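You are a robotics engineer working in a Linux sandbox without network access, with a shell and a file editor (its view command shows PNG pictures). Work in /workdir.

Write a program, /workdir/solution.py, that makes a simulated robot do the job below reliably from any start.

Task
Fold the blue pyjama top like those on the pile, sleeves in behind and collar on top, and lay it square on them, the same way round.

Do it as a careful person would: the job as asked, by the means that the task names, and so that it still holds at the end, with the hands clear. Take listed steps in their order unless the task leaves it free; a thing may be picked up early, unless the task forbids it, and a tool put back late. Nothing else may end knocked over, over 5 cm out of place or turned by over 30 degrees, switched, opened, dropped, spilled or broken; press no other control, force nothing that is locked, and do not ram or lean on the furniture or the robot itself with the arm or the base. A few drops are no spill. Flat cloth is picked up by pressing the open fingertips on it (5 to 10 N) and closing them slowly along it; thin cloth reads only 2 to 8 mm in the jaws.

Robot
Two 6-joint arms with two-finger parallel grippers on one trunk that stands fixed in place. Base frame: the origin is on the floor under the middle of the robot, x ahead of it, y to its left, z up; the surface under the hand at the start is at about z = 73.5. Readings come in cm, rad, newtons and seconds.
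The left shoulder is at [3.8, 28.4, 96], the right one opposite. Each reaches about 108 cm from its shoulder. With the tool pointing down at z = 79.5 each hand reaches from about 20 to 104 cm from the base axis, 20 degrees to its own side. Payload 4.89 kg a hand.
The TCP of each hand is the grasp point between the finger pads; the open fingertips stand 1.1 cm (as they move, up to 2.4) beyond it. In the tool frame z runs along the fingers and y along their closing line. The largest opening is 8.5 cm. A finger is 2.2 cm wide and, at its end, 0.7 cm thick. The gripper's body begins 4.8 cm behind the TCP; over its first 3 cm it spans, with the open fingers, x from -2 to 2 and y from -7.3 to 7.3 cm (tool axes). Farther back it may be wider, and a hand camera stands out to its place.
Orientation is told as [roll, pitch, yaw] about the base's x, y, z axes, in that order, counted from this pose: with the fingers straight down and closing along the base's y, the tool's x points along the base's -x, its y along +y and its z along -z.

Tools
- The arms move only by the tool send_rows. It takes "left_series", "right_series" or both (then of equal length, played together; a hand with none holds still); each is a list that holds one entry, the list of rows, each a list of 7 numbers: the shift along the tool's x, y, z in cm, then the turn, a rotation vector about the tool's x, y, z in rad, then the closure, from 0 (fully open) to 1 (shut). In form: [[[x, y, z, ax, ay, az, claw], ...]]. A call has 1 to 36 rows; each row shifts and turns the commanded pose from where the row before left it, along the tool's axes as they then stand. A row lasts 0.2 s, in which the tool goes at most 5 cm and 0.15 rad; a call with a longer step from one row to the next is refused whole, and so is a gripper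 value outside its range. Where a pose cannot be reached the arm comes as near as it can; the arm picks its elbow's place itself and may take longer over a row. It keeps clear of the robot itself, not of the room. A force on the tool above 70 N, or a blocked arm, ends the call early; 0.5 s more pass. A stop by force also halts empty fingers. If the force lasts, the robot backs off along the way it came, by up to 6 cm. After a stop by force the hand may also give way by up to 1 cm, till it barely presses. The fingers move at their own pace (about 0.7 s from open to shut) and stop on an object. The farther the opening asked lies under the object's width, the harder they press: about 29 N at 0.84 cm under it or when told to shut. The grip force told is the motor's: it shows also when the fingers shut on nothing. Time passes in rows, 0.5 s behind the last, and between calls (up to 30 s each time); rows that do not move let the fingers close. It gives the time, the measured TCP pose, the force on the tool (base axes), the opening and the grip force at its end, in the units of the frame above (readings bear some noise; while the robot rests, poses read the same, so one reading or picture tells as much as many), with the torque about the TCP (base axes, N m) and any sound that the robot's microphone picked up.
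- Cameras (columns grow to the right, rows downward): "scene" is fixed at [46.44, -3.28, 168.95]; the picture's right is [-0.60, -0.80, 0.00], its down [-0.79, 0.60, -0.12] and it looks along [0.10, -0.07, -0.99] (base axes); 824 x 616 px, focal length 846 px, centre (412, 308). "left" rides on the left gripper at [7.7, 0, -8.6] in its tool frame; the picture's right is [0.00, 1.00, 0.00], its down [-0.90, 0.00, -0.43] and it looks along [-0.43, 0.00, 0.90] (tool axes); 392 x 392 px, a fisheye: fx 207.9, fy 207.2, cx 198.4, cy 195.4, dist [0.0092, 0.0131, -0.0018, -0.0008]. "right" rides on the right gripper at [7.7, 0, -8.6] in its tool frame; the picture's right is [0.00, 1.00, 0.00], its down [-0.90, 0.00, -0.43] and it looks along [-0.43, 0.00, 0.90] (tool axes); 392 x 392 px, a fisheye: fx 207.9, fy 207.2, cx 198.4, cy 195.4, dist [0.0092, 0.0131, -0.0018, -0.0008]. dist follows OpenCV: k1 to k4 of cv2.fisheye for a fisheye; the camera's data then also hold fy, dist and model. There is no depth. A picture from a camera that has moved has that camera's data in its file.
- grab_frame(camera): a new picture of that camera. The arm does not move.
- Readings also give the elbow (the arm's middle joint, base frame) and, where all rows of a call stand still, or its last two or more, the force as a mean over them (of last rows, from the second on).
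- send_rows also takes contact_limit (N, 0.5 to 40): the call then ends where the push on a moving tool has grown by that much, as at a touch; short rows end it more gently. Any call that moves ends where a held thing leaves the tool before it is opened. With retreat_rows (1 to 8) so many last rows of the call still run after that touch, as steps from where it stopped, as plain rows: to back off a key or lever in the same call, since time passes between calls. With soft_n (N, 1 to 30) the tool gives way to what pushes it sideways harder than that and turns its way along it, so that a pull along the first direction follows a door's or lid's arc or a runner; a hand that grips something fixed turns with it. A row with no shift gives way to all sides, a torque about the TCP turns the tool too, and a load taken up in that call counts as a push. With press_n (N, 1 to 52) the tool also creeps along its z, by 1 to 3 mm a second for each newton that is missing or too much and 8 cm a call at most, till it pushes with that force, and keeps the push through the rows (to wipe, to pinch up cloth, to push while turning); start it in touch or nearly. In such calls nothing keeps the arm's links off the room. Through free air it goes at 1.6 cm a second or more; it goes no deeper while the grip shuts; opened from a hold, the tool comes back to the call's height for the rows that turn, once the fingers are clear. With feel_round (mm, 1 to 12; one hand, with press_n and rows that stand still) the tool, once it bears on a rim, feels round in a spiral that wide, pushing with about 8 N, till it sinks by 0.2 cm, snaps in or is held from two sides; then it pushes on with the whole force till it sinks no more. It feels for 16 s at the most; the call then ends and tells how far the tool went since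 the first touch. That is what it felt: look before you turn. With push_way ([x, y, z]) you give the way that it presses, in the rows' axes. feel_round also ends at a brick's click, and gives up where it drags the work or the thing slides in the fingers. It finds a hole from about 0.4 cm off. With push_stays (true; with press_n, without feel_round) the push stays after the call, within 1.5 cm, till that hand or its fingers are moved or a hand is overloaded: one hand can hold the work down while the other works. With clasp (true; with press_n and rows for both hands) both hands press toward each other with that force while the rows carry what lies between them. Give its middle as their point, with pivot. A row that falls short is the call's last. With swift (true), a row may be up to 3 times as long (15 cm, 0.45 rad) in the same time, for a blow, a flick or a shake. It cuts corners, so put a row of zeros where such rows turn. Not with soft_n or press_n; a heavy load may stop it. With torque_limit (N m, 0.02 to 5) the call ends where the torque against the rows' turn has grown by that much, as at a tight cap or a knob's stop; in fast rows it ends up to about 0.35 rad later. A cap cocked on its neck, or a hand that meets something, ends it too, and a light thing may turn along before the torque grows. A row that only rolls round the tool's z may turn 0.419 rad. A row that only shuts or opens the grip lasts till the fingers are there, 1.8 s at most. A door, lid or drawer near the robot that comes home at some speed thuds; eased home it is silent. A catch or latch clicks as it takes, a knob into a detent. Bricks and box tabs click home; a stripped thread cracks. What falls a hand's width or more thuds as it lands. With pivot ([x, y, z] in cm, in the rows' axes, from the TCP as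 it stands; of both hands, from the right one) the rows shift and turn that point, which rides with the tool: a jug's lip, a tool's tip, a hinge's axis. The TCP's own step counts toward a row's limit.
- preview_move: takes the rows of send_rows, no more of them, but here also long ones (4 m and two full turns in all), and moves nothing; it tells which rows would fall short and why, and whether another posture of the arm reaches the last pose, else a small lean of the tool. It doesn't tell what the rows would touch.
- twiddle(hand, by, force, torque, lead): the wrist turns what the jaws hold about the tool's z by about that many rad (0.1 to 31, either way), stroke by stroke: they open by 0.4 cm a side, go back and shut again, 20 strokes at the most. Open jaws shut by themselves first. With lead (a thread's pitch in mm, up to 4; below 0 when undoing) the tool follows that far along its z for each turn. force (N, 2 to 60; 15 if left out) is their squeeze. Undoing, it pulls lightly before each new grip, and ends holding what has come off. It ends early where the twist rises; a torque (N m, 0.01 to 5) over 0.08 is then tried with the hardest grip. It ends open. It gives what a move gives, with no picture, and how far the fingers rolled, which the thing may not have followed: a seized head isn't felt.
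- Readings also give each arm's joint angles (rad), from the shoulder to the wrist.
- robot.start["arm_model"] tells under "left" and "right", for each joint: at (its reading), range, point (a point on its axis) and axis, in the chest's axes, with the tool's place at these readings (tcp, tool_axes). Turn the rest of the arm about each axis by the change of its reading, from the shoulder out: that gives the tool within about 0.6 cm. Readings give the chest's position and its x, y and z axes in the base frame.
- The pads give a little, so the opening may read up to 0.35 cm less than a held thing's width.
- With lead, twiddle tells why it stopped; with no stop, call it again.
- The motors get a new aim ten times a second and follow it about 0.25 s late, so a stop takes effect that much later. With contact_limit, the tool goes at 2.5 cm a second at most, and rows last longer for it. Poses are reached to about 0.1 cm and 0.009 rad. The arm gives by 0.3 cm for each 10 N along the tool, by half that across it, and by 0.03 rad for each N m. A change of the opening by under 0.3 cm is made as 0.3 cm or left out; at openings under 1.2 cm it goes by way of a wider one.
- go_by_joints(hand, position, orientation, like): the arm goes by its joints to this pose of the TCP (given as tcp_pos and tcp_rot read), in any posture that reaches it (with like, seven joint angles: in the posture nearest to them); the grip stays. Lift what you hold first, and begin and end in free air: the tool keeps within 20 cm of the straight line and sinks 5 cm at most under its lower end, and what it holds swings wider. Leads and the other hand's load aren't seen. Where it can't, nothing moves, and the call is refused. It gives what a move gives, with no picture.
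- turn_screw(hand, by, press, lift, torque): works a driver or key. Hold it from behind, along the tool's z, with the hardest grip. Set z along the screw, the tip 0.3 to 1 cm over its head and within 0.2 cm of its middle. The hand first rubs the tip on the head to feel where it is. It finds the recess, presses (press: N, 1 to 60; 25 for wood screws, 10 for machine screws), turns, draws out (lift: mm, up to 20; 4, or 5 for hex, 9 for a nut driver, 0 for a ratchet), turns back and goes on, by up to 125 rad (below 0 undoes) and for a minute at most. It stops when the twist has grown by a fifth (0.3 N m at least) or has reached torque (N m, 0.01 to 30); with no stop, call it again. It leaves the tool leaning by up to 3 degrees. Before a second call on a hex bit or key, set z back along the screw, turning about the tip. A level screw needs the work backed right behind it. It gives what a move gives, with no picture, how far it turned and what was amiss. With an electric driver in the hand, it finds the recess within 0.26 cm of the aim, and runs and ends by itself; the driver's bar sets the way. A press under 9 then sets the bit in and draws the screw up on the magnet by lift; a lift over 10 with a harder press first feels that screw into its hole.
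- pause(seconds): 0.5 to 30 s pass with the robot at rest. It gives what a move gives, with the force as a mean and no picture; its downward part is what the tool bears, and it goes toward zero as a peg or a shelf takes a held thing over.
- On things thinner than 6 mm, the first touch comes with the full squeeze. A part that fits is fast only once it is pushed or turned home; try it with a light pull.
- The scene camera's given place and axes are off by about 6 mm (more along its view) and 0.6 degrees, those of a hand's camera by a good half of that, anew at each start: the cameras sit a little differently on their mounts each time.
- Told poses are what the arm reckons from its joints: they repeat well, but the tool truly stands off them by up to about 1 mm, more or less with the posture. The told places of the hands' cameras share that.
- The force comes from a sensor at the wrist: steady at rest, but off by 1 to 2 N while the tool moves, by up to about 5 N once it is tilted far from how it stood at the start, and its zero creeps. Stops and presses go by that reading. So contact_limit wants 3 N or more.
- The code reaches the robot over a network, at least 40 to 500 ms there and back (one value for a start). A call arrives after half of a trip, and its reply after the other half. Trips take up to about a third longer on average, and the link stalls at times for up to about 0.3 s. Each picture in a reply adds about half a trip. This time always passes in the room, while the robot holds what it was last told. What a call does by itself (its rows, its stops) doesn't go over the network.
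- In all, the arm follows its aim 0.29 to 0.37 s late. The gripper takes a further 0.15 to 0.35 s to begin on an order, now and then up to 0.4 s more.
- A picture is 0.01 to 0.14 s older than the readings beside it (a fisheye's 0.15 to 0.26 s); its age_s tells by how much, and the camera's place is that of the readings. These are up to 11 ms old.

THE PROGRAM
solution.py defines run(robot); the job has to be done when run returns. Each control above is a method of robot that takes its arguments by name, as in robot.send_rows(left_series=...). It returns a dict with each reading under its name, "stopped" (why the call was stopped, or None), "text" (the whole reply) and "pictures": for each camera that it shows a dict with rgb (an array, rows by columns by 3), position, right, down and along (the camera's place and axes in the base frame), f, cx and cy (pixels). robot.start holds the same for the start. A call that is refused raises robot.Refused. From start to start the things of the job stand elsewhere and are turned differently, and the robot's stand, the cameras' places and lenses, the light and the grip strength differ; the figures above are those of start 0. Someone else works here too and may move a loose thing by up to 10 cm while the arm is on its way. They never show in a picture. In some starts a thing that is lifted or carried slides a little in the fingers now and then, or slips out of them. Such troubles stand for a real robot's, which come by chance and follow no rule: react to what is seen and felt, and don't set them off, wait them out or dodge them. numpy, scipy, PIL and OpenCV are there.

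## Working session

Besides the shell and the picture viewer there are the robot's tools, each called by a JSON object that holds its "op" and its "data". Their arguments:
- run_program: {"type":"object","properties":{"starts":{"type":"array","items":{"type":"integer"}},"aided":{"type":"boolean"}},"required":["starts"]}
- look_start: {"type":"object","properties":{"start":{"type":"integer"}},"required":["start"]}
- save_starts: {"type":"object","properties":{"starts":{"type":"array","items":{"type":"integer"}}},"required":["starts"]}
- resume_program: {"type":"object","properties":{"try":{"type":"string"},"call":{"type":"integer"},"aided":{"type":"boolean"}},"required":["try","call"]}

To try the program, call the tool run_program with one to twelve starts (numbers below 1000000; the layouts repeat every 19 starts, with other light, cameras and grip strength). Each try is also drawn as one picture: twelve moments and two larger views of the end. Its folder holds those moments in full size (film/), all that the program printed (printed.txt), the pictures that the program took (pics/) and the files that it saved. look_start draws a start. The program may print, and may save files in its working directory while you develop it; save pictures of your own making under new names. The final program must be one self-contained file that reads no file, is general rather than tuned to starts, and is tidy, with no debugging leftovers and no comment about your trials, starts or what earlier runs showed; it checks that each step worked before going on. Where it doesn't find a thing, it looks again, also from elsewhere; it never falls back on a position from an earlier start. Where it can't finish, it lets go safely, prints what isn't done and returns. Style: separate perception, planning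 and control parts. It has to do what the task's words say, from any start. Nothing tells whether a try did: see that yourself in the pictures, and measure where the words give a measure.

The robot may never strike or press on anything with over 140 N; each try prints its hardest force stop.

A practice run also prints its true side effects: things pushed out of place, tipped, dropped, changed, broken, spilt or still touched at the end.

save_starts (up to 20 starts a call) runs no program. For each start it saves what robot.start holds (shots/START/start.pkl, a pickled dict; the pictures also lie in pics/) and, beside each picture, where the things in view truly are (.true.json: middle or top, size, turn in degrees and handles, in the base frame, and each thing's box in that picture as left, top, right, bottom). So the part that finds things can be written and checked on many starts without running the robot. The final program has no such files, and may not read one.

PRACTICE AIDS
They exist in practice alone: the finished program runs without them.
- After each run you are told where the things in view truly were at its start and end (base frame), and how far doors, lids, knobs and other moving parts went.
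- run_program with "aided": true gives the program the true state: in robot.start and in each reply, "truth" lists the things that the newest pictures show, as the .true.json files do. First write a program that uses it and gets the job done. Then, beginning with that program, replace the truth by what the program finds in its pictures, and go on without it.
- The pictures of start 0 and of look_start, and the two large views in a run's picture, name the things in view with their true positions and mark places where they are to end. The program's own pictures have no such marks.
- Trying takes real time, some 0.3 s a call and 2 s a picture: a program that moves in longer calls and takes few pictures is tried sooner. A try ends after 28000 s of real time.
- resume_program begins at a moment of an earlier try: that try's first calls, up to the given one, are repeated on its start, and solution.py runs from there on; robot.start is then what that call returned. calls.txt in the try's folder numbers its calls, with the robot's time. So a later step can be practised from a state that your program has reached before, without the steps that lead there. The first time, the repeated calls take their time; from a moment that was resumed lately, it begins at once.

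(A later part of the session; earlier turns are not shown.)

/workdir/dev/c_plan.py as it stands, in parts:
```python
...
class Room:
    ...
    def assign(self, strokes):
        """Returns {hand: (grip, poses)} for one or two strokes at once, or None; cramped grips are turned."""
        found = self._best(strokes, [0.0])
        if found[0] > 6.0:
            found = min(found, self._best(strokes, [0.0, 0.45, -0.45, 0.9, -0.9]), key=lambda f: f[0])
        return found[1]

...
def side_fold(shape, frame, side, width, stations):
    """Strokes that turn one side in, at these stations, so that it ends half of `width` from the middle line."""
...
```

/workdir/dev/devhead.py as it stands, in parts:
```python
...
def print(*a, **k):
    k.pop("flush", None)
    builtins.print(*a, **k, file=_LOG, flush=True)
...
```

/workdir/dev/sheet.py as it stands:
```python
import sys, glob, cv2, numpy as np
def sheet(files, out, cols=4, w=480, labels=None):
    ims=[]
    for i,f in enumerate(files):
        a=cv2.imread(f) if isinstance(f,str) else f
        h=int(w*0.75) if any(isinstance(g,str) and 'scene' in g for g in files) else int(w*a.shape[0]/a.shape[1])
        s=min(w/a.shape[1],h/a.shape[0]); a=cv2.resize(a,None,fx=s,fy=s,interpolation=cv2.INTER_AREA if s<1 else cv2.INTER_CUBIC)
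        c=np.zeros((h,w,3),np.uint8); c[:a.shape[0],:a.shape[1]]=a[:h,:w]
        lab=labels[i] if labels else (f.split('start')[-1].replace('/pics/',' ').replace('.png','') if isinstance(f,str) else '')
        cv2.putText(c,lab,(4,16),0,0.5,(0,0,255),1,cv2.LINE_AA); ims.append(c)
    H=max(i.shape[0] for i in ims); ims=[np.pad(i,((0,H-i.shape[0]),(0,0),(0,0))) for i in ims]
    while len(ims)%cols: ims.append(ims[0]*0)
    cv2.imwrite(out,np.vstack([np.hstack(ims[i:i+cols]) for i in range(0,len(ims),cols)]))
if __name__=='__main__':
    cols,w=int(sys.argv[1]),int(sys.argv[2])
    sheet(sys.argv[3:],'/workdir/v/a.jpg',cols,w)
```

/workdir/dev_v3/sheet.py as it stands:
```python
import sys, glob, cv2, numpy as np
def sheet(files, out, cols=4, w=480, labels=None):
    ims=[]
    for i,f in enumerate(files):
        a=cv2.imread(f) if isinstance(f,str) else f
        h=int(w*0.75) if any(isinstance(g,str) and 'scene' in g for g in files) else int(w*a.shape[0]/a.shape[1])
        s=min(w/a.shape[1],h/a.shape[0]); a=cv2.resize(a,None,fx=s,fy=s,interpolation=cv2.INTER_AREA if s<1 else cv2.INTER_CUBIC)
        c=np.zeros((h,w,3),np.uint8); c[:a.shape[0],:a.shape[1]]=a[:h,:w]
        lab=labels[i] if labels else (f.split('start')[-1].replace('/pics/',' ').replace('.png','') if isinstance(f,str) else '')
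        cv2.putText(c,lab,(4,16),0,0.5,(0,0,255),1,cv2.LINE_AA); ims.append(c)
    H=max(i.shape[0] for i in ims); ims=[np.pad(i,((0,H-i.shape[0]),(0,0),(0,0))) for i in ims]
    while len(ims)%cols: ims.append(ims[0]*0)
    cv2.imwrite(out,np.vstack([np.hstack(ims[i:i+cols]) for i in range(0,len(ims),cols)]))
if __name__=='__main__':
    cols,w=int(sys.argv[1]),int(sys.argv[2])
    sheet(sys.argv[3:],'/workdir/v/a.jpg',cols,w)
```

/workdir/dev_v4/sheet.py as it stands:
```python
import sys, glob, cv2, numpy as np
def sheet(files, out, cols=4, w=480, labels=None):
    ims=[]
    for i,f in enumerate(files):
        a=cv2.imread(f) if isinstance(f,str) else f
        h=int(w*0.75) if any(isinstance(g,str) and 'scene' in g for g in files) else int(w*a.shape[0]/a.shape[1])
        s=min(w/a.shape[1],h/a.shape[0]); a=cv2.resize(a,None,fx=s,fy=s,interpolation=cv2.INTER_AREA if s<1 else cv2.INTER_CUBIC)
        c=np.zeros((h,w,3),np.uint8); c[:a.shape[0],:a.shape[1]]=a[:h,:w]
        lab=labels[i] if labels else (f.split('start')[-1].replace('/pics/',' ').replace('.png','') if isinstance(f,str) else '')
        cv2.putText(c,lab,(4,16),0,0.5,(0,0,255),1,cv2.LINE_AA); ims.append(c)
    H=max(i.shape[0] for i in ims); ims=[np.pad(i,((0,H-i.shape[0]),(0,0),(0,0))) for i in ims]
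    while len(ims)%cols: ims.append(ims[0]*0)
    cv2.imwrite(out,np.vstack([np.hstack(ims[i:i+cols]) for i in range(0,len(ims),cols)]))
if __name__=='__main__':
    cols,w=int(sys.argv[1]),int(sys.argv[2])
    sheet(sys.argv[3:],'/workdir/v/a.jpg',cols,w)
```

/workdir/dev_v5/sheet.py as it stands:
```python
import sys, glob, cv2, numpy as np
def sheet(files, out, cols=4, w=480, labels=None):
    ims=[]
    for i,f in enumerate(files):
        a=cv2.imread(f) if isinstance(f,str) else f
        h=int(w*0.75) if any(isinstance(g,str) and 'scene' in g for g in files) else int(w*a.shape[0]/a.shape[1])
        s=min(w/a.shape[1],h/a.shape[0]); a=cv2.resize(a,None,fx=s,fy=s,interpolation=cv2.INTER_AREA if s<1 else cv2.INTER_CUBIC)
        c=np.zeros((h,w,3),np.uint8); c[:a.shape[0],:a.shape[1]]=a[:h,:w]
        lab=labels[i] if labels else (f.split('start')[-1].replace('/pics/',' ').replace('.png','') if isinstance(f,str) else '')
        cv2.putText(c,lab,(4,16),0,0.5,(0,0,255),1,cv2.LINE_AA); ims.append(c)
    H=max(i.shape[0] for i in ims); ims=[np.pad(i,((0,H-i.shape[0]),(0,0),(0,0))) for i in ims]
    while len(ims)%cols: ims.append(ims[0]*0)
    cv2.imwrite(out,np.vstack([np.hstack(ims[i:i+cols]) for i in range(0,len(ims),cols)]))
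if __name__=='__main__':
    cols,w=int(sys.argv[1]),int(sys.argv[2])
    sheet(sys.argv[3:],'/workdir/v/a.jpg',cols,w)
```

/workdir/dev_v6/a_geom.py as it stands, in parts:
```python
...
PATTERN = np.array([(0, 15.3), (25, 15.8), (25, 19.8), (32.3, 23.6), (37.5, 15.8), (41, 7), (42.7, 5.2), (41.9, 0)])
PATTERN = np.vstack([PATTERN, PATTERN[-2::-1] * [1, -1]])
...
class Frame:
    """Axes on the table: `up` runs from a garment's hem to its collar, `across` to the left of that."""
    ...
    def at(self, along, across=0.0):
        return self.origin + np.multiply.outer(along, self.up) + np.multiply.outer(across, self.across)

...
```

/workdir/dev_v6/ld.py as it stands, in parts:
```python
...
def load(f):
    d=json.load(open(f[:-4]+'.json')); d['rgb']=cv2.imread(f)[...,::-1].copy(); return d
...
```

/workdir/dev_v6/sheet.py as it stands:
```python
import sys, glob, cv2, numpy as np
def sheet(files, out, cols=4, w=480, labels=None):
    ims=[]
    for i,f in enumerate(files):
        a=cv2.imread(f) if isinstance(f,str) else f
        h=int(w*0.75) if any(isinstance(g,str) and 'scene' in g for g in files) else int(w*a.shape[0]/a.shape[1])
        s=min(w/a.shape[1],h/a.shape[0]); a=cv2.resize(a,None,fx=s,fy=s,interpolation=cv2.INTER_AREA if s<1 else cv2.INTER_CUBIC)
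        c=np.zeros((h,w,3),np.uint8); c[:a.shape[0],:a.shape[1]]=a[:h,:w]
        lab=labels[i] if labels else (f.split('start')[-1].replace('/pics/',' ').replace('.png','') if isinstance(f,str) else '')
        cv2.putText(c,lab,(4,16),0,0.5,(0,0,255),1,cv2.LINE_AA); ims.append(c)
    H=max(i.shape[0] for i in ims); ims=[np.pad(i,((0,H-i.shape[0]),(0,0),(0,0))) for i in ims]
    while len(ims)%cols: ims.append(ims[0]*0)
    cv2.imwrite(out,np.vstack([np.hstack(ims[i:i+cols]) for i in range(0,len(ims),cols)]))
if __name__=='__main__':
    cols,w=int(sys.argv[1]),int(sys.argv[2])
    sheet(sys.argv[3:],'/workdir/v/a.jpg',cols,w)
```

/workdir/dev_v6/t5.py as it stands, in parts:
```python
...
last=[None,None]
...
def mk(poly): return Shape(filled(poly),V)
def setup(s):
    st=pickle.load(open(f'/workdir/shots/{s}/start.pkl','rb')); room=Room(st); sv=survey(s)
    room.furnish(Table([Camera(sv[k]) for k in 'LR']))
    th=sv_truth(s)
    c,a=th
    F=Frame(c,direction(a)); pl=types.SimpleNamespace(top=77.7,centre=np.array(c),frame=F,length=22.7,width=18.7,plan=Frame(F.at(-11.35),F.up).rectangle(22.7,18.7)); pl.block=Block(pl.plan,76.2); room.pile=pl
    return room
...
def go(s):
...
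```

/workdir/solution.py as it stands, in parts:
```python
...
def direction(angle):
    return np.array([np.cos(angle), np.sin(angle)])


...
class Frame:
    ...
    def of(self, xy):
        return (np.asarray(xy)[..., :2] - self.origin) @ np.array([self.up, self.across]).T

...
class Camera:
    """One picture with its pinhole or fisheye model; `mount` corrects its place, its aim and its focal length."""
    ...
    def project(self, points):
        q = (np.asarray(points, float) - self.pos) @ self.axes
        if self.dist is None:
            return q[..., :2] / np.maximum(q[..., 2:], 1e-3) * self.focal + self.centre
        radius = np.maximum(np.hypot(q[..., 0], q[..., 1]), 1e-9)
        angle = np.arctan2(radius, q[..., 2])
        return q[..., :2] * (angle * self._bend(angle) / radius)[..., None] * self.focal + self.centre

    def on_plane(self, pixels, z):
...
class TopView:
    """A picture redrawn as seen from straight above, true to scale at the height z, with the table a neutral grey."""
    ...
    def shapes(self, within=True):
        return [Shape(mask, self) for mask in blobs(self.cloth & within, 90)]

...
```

View /workdir/v/a.jpg

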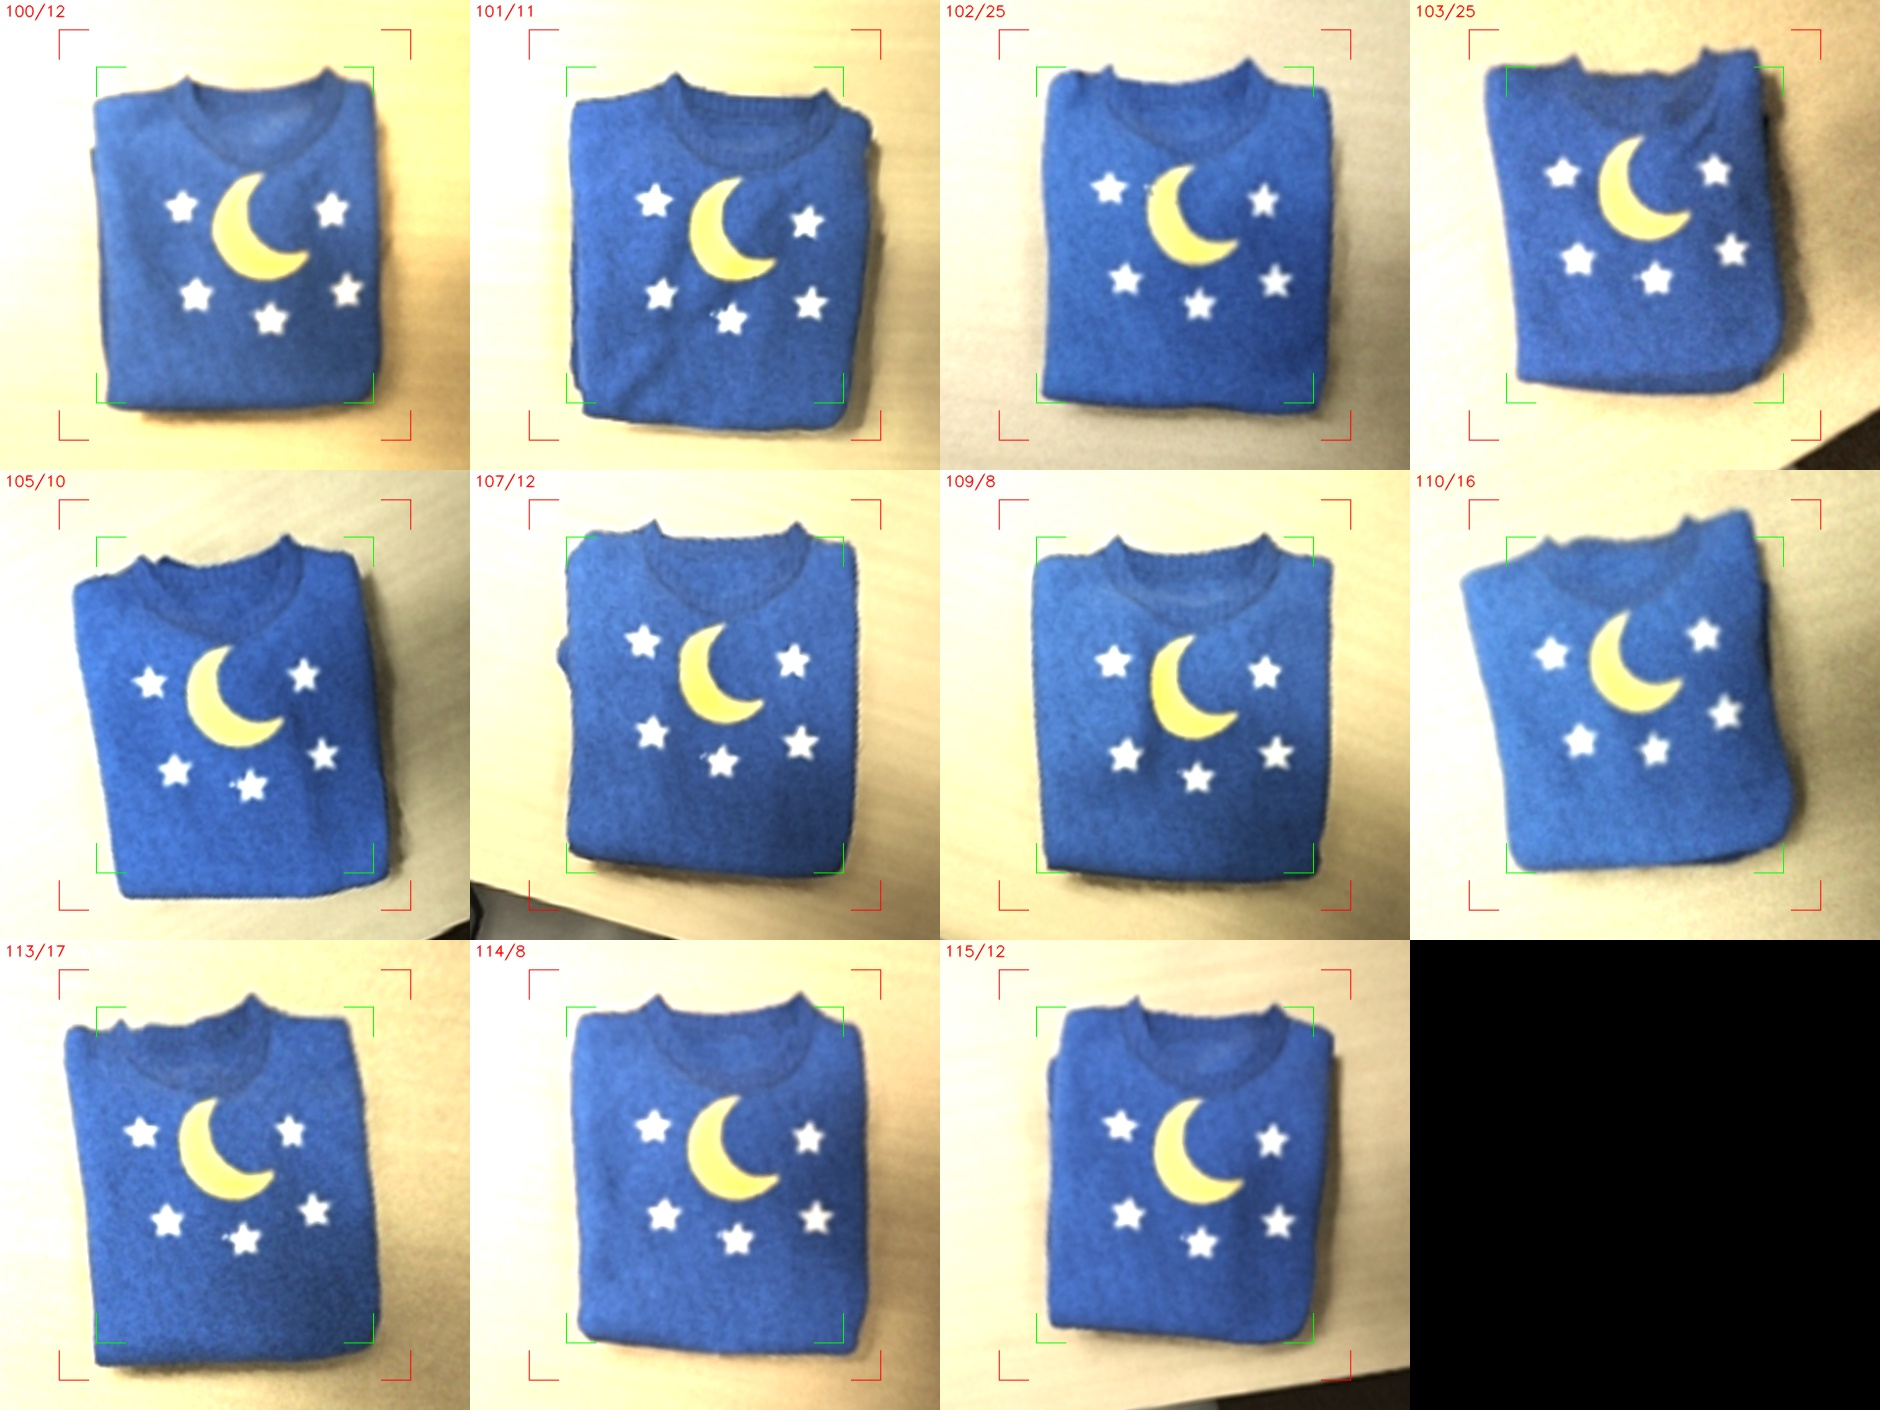

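```bash
cd /workdir/dev; cat rows.py; for s in 102 103 110 113; do grep -E "^(VIEW|STRIP|PACKET)" ../runs/023_start$s/log.txt | grep -B1 -E "^(STRIP|PACKET)" | grep VIEW | awk -v s=$s '{printf "%s/%s ", s, $2}'; done; echo; python3 - <<'E'
import cv2,numpy as np,sys
sys.path.insert(0,'/workdir/dev')
from sheet import sheet
ims,labs=[],[]
for s in (102,103,110,113):
    v=0
    for l in open(f'/workdir/runs/023_start{s}/log.txt'):
        if l.startswith('VIEW'): v=int(l.split()[1])
        for k,c in (('STRIP',40),('PACKET',140)):
            if l.startswith(k):
                a=cv2.imread(f'/workdir/runs/023_start{s}/o_{v}.png')[c:-c,c:-c]
                a=np.clip((a/np.percentile(a,90).clip(1))**0.85*250,0,255).astype(np.uint8); ims.append(a); labs.append(f'{s}/{v}')
sheet(ims,'/workdir/v/a.jpg',4,400,labs)
E
```

```text
# rows.py RUN "starts" "tags" W [crop]
import sys,cv2,numpy as np,os
from sheet import sheet
run,starts,tags,w=sys.argv[1],sys.argv[2].split(),sys.argv[3].split(),int(sys.argv[4])
crop=int(sys.argv[5]) if len(sys.argv)>5 else 0
cols=int(sys.argv[6]) if len(sys.argv)>6 else len(tags)
ims,labs=[],[]
for s in starts:
    for t in tags:
        t,_,c=t.partition(':'); c=int(c) if c else crop
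        f=f'/workdir/runs/{run}_start{s}/'+(t if t[0]=='k' else 'o_'+t)+'.png'
        a=cv2.imread(f) if os.path.exists(f) else np.zeros((640,640,3),np.uint8)
        if c: a=a[c:-c,c:-c]
        a=np.clip((a/255.0)**0.8*275,0,255).astype(np.uint8)
        ims.append(a); labs.append(f'{s}/{t}')
sheet(ims,'/workdir/v/'+(sys.argv[7] if len(sys.argv)>7 else 'a')+'.jpg',cols,w,labs)
102/8 102/9 102/23 102/24 103/10 103/11 103/23 103/24 110/6 110/7 110/14 110/15 113/6 113/7 113/15 113/16 
```

View /workdir/v/a.jpg

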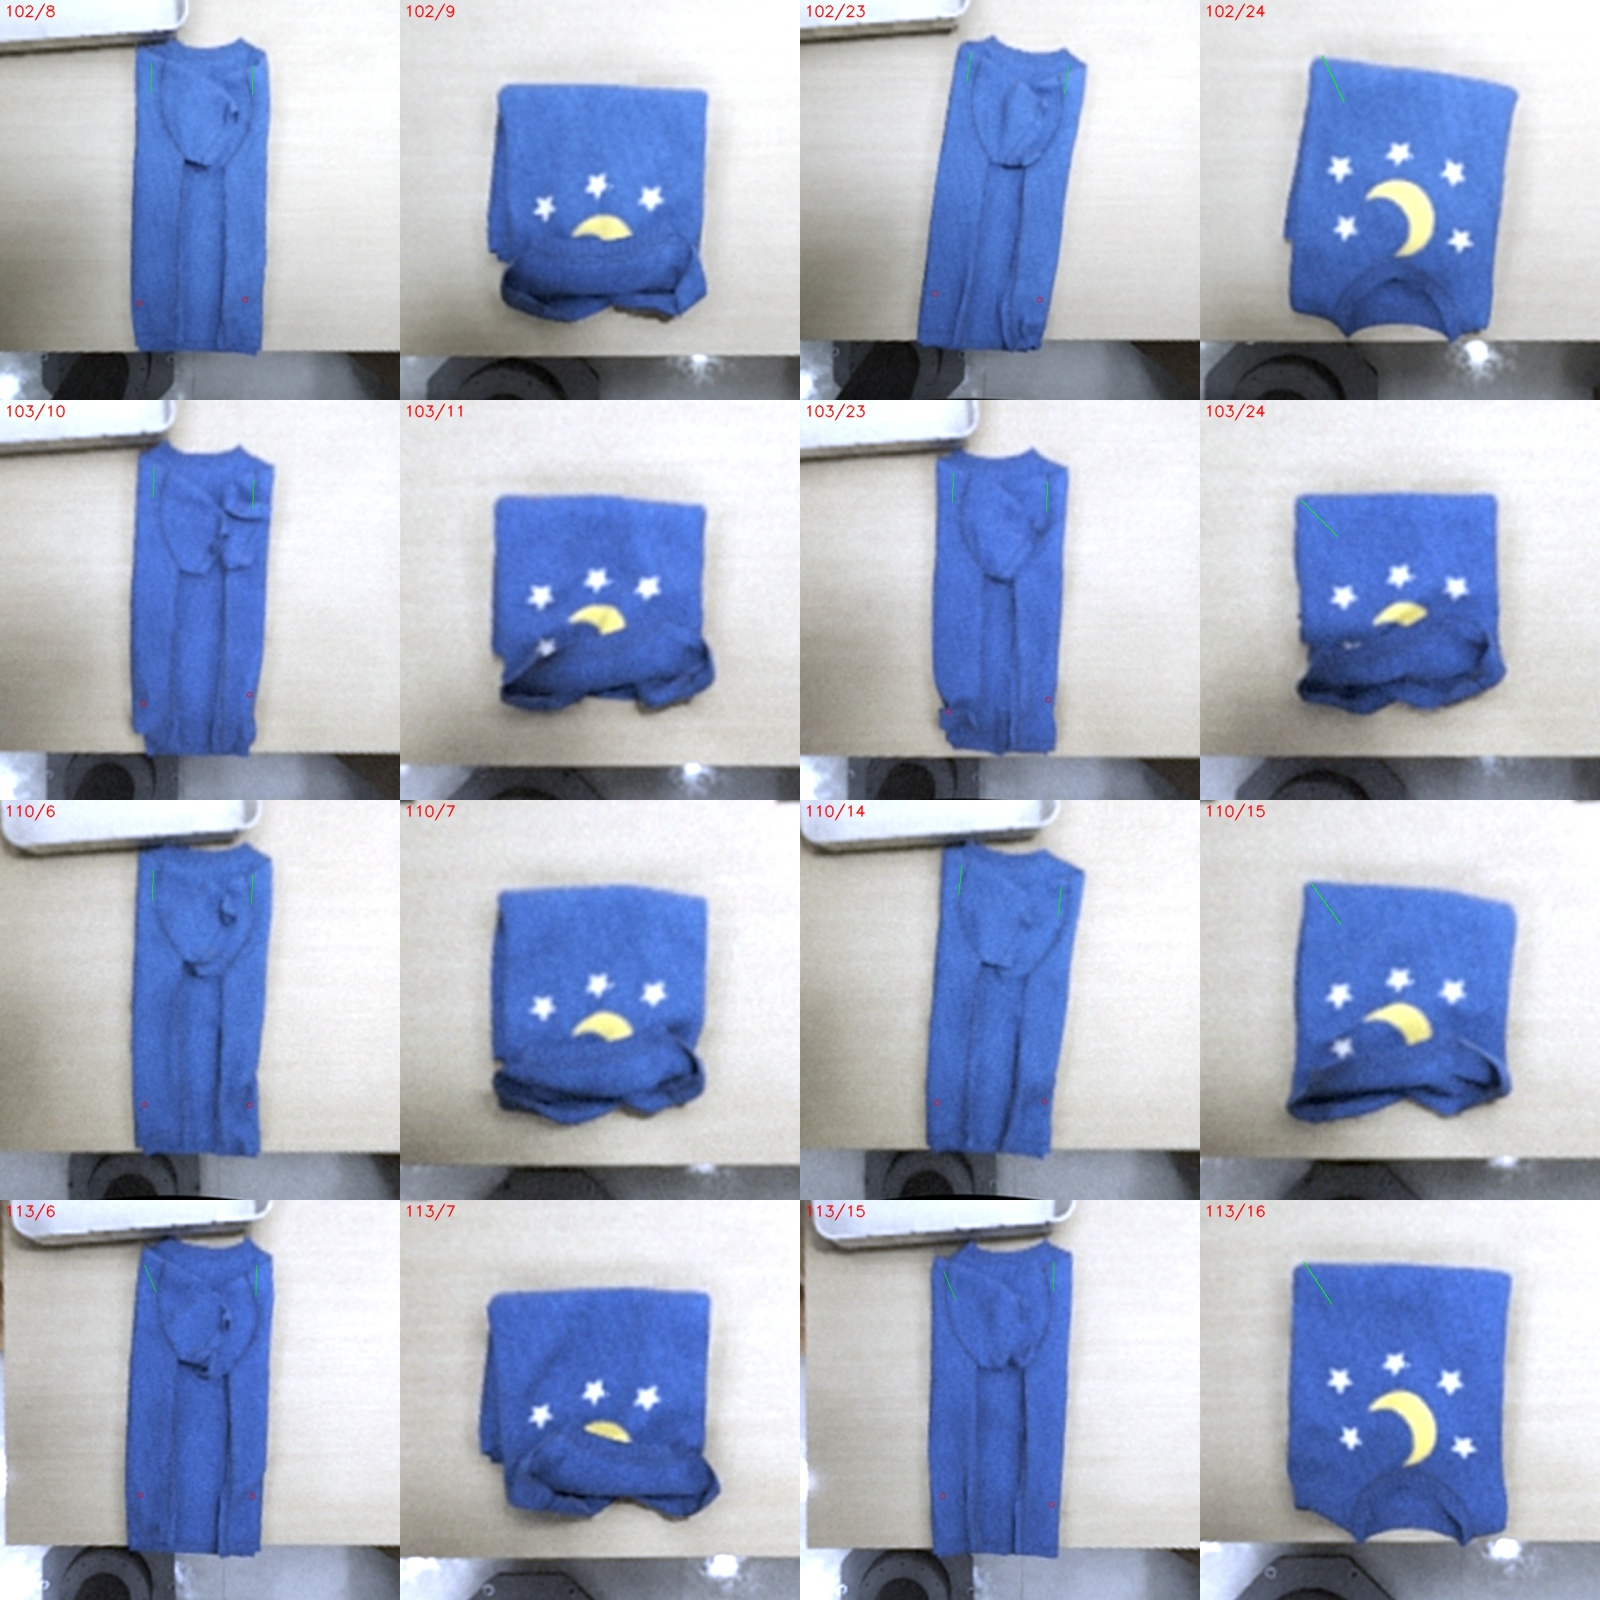

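```bash
cd /workdir/dev; FIRST=1 python3 tr.py 023; grep -hE "^(STACK|NUDGE)" ../runs/023_start101/log.txt | cut -c1-400; python3 - <<'E'
import cv2,numpy as np,sys,os
sys.path.insert(0,'/workdir/dev')
from sheet import sheet
ims,labs=[],[]
for s in (100,101,102,105,107,109,114,115):
    for k in (0,1):
        f=f'/workdir/runs/023_start{s}/side_{k}.png'
        if os.path.exists(f):
            a=cv2.imread(f)[70:290,90:310]; a=np.clip((a/np.percentile(a,90).clip(1))**0.75*250,0,255).astype(np.uint8); ims.append(a); labs.append(f'{s}/{k}')
sheet(ims,'/workdir/v/a.jpg',4,450,labs)
E
cat > t11.py <<'E'
exec(open('t5.py').read().split("def go(s)")[0])
room=setup(4); room.things=[]; room.table.near=15
def f(a):
    x,y=a; site=Frame((x,y),(1,0)); flat=mk(site.at(*PATTERN.T)); room.assign(side_fold(flat,site,-1,18.7,(3,32.5))); return last[0]
xs=(22,24,26,29,34,39); ys=(-20,-22,-24,-26,-28,-30,-32,-34)
r=Pool(8).map(f,[(x,y) for x in xs for y in ys])
print(ys)
for i,x in enumerate(xs): print(x,*[v.rjust(10) for v in r[i*len(ys):(i+1)*len(ys)]])
E
python3 t11.py
```

```text
023 100 turn  -0.5 log   1.3 size 21.0 x 17.6 pk 22.8 x 17.9 mid [-0.6  0.1] edges [0.3 0.4] [-1.0  0.2] corner 2.6 neck [10.3 -1.2] top 81.2 pile [0.1 0.0] n 1
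023 101 turn -10.0 log  -8.0 size 21.0 x 17.0 pk 24.1 x 18.5 mid [-0.1 -1.4] edges [-0.1 -2.8] [-0.1 -1.1] corner 3.6 neck [11.3 -4.6] top 81.8 pile [ 0.0 -0.1] n 2
023 102 turn  -3.6 log  -6.0 size 21.6 x 18.2 pk 23.9 x 18.2 mid [-0.6 -0.6] edges [-0.2 -1.2] [-1.2 -0.5] corner 1.9 neck [10.7  0.1] top 81.1 pile [-0.1 -0.1] n 1
023 103 turn   1.8 log  99.0 size 20.8 x 17.0 pk 19.1 x 17.4 mid [1.2 0.7] edges [1.6 1.0] [1.0 1.2] corner 3.2 neck [11.9  0.5] top 81.4 pile [ 0.1 -0.1] n 1
023 105 turn   4.6 log   5.2 size 21.7 x 17.6 pk 24.2 x 18.8 mid [-1.8  0.2] edges [-1.8 -0.4] [-1.4  1.7] corner 4.1 neck [9.8 1.5] top 80.8 pile [-0.0 -0.0] n 1
023 107 turn  -3.2 log  -2.9 size 21.7 x 18.3 pk 24.4 x 18.6 mid [-0.0 -0.2] edges [ 0.3 -0.8] [-0.9 -0.2] corner 1.3 neck [11.6 -1.1] top 81.6 pile [-0.2 -0.1] n 1
023 109 turn  -4.3 log  -3.6 size 20.9 x 17.6 pk 23.2 x 18.8 mid [-0.6 -0.7] edges [ 0.5 -1.4] [-1.6 -0.3] corner 2.1 neck [10.6 -1.1] top 81.7 pile [-0.0 -0.2] n 1
023 110 turn   6.2 log  99.0 size 21.5 x 17.8 pk 21.0 x 18.6 mid [0.5 1.1] edges [0.2 0.0] [1.7 3.4] corner 4.5 neck [12.0  2.0] top 81.1 pile [-0.0 -0.0] n 1
023 113 turn   2.7 log   3.4 size 22.1 x 18.0 pk 24.6 x 18.8 mid [-1.2  1.1] edges [-1.4  0.9] [-1.1  1.7] corner 2.7 neck [10.7  2.9] top 80.7 pile [ 0.2 -0.2] n 1
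023 114 turn  -2.2 log  -1.9 size 21.4 x 18.2 pk 24.4 x 19.0 mid [-0.3 -1.0] edges [ 0.4 -1.3] [-1.1 -0.9] corner 1.7 neck [11.3 -1.4] top 81.5 pile [-0.0  0.1] n 1
023 115 turn  -8.3 log  -5.9 size 20.2 x 16.8 pk 23.0 x 18.1 mid [ 0.0 -1.0] edges [ 1.1 -1.9] [-0.4 -1.1] corner 2.6 neck [11.2 -1.9] top 81.0 pile [-0.1 -0.0] n 1
023_start118 -
STACK union [-12.01 -11.72] [12.15  8.62] ('miss 4.4', array([ 0.45, -2.65]), 'turn -8.0') over 2.4
NUDGE [(1.0, array([1.6 , 7.25]), array([-0.82, -0.74])), (3.7, array([ 1.6 , -7.25]), array([-0.01, -0.2 ])), (2.5, array([18.56,  7.25]), array([-1.77,  2.26])), (2.5, array([18.56, -7.25]), array([1.43, 0.85]))]
STACK union [-13.17 -11.13] [10.79  9.24] ('miss 2.5', array([-1.05, -1.56]), 'turn -4.4') over 1.9
(-20, -22, -24, -26, -28, -30, -32, -34)
22       0.54       0.60       0.66       0.80       3.04  T1.21/0.4       Tinf  T1.69/0.4
24       0.37       0.46       0.58       0.67  T0.99/0.4  T1.10/0.4       Tinf  T1.71/0.9
26       0.30       0.33       0.39       0.46       1.78       Tinf       Tinf  T1.48/0.9
29       0.17       0.23       0.30       0.42  T5.93/0.4       Tinf       Tinf  T1.36/0.9
34       0.13       0.16       0.16       0.32       0.59       Tinf       Tinf  T1.38/0.9
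39       0.13       0.13       0.14       0.30       4.61  T0.99/0.4  T1.14/0.9  T1.28/0.9
```

View /workdir/v/a.jpg

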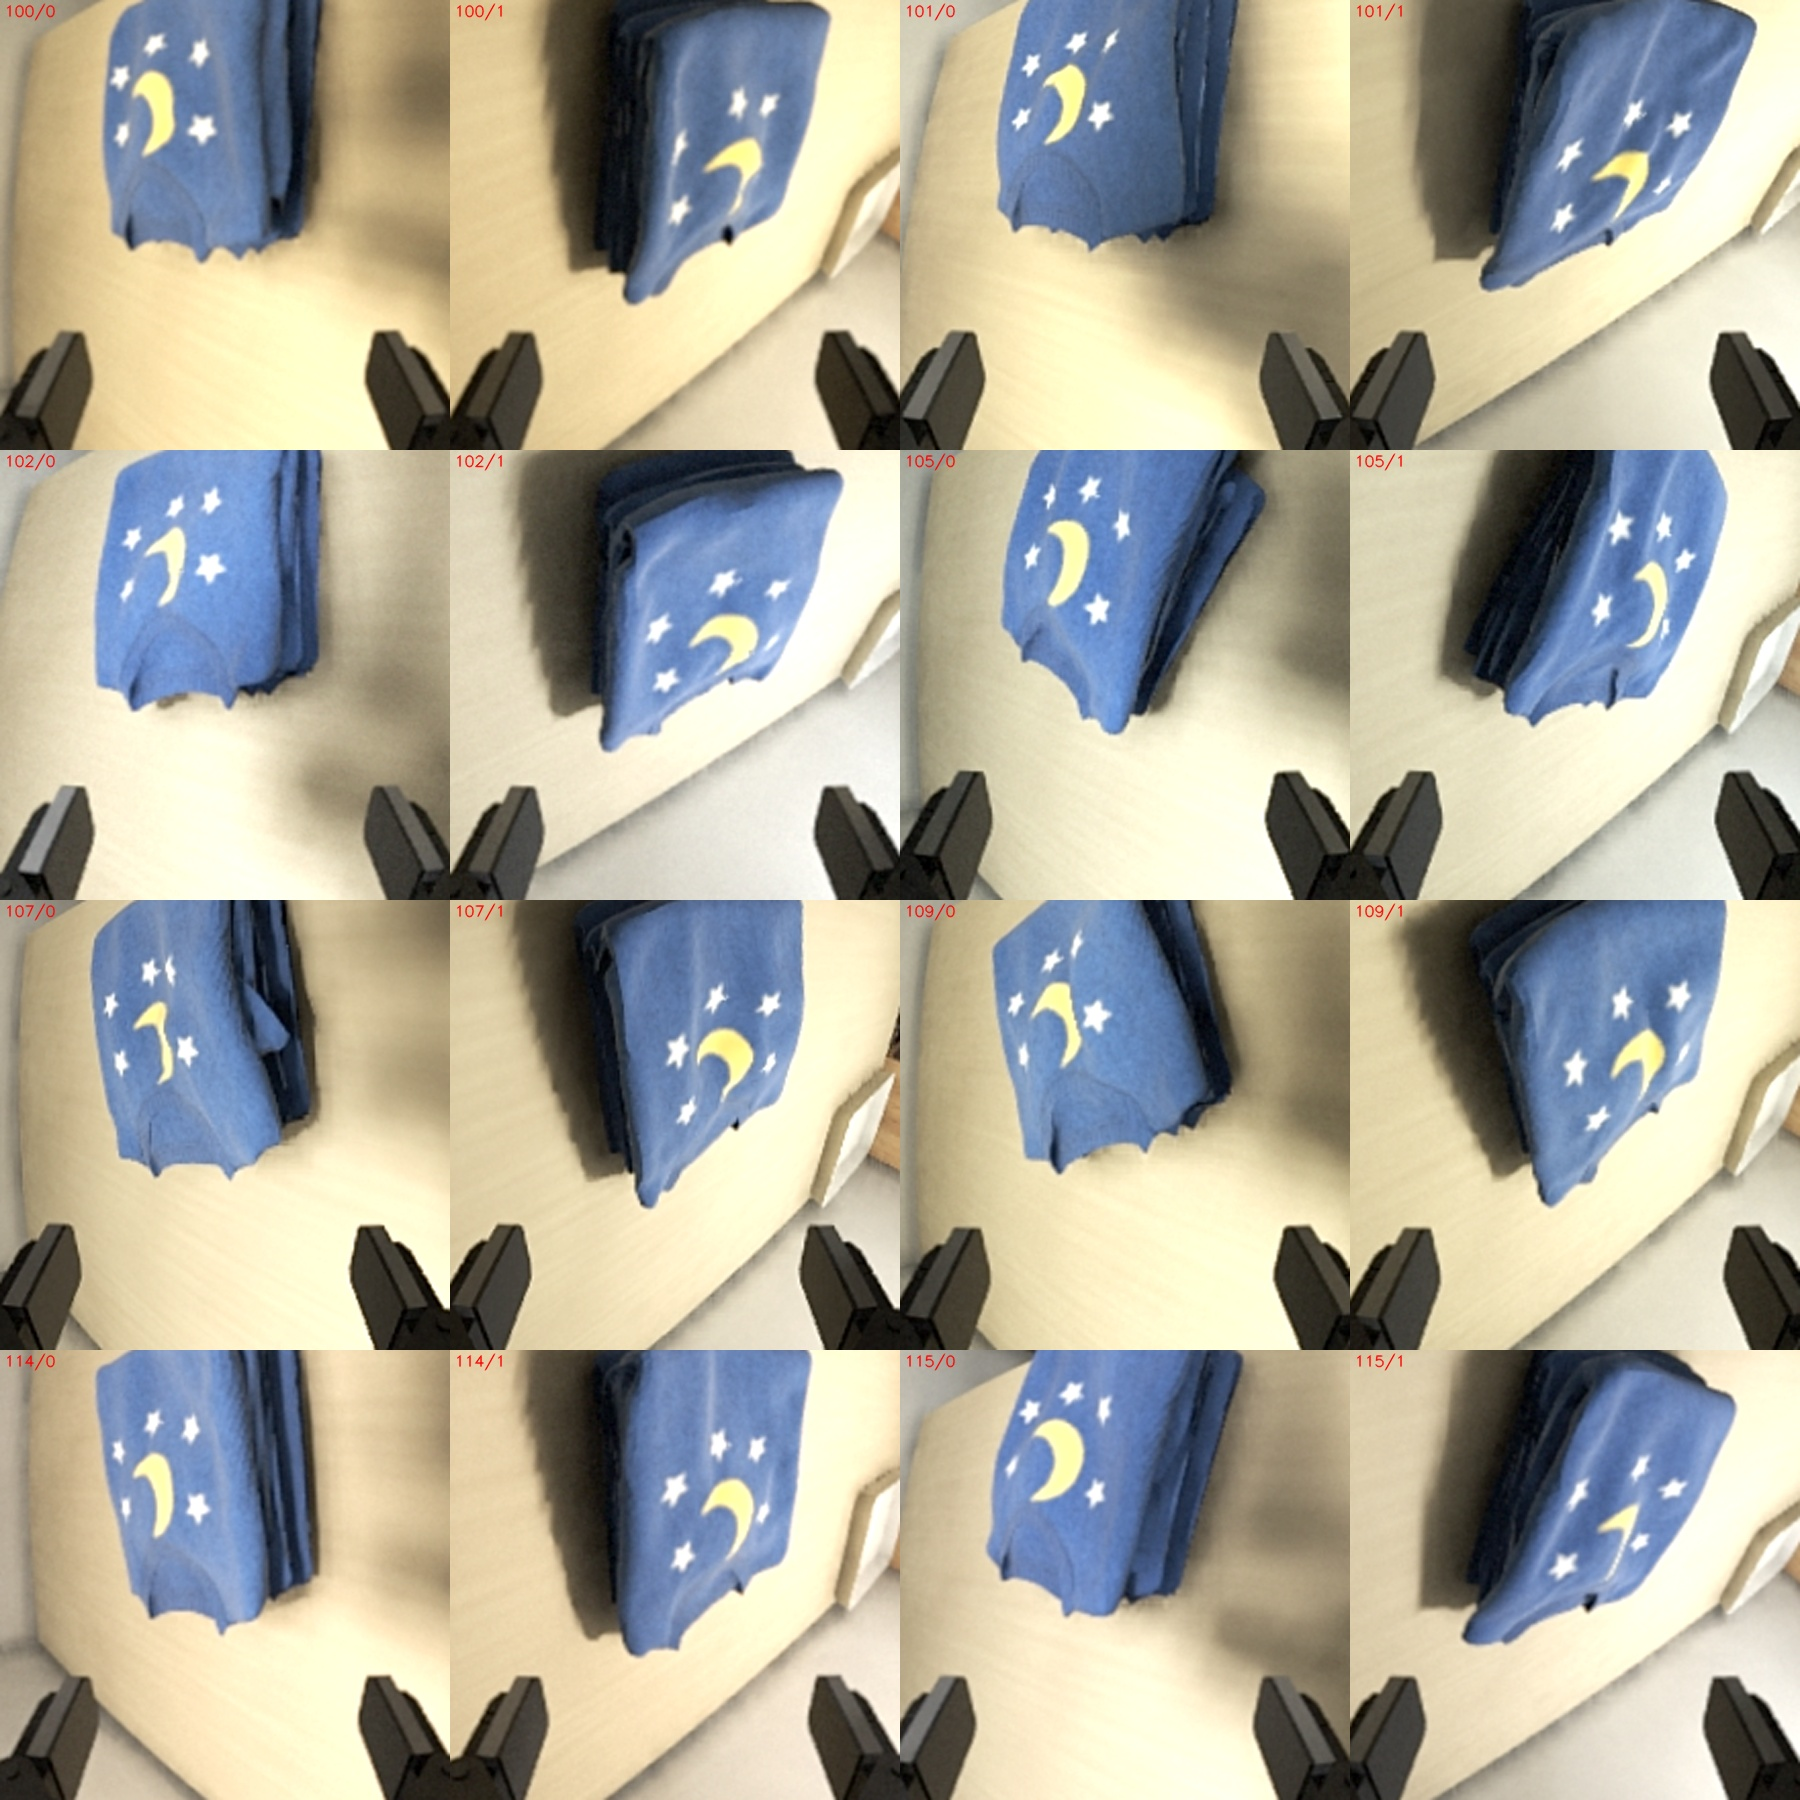

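```bash
cd /workdir/dev; cat > w8.py <<'E'
# w8.py RUN "starts": height map of the placed top by plane sweep stereo
import sys,cv2,numpy as np,os,pickle,re
from sheet import sheet
os.makedirs('/tmp/sm_start70',exist_ok=True); os.chdir('/tmp/sm_start70')
G={}; exec(open('/workdir/solution.py').read(),G); globals().update({k:G[k] for k in 'Frame Camera direction TopView'.split()})
num=lambda l:[float(x) for x in re.findall(r'-?\d+\.?\d*(?:e-?\d+)?',l)]
np.set_printoptions(precision=1,suppress=True,linewidth=220,floatmode='fixed')
run=sys.argv[1]
for s in sys.argv[2].split():
    d=f'/workdir/runs/{run}_start{s}/'; v=0
    for l in open(d+'log.txt'):
        if l.startswith('VIEW'): v=int(l.split()[1])
        if l.startswith('MOUNT'): m=np.array(num(l)[1:8])/[1,1,1,57,57,57,100]
        if l.startswith('PILE'): p=num(l)
        if l.startswith('STACK'): got=v
        if l.startswith('TRUE'): top=num(l)[-1]
    if not os.path.exists(d+'cam_side0.pkl'): continue
    cams=[Camera(pickle.load(open(d+f,'rb')),m) for f in (f'cam_{got}.pkl','cam_side0.pkl','cam_side1.pkl')]
    F=Frame(p[:2],direction(np.radians(p[2])))
    sh=min(TopView(cams[0],80.3).shapes(),key=lambda x:np.linalg.norm(x.centre-p[:2]))
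    out=[]
    for mk in sh.marks:
        c=mk.mean(0); px=cams[0].project(np.r_[c,80.3]); r=4.2 if len(mk)>250 else 1.7
        best=[]
        for z in np.arange(78,83,0.1):
            q=cams[0].on_plane(px,z); a,b=np.meshgrid(*[np.arange(-r,r,0.2)]*2)
            P=np.dstack([q[0]+a,q[1]+b,np.full(a.shape,z)])
            I=[cv2.remap(k.rgb[...,0].astype(np.float32),*np.moveaxis(k.project(P).astype(np.float32),-1,0),cv2.INTER_LINEAR).ravel() for k in cams]
            C=np.corrcoef(I); best.append((C[0,1]+C[0,2],z))
        out.append((*F.of(c),max(best)[1]-77.7))
    out=np.array(out); st=out[1:][np.argsort(-out[1:,1]+0.01*out[1:,0])]
    print(s,'top %.1f'%(top-77.7),'moon %.1f'%out[0,2],'stars',*[f'({a:.0f},{b:.0f}) {z:.1f}' for a,b,z in st])
E
python3 w8.py 023 "100 101 102 105 107 109 113 114 115"
```

```text
100 top 3.5 moon 3.1 stars (2,4) 1.6 (-4,3) 2.1 (-6,-2) 2.8 (2,-6) 2.3 (-4,-7) 2.6
101 top 3.4 moon 2.5 stars (2,3) 2.8 (-4,3) 2.7 (-6,-2) 1.8 (1,-7) 2.3 (-5,-7) 2.3
102 top 3.4 moon 2.6 stars (3,4) 3.3 (-3,3) 2.7 (-5,-2) 1.6 (2,-6) 2.0 (-3,-7) 1.7
105 top 3.1 moon 2.8 stars (1,5) 2.5 (-4,4) 2.0 (-5,-1) 1.9 (2,-5) 2.4 (-3,-6) 1.9
107 top 3.9 moon 1.9 stars (4,4) 3.0 (-2,3) 3.1 (-4,-1) 1.7 (3,-6) 2.4 (-3,-6) 2.6
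109 top 4.0 moon 2.5 stars (3,4) 3.2 (-4,3) 3.2 (-5,-2) 1.9 (2,-6) 2.7 (-3,-7) 2.4
113 top 3.0 moon 2.6 stars (3,6) 2.3 (-3,4) 2.1 (-4,-1) 2.1 (3,-4) 2.0 (-2,-5) 1.9
114 top 3.8 moon 2.4 stars (3,4) 2.1 (-3,3) 1.7 (-4,-2) 1.7 (2,-7) 2.1 (-3,-7) 2.2
115 top 3.3 moon 2.5 stars (3,4) 1.7 (-3,3) 2.7 (-5,-2) 2.3 (2,-6) 2.7 (-3,-7) 2.3
```

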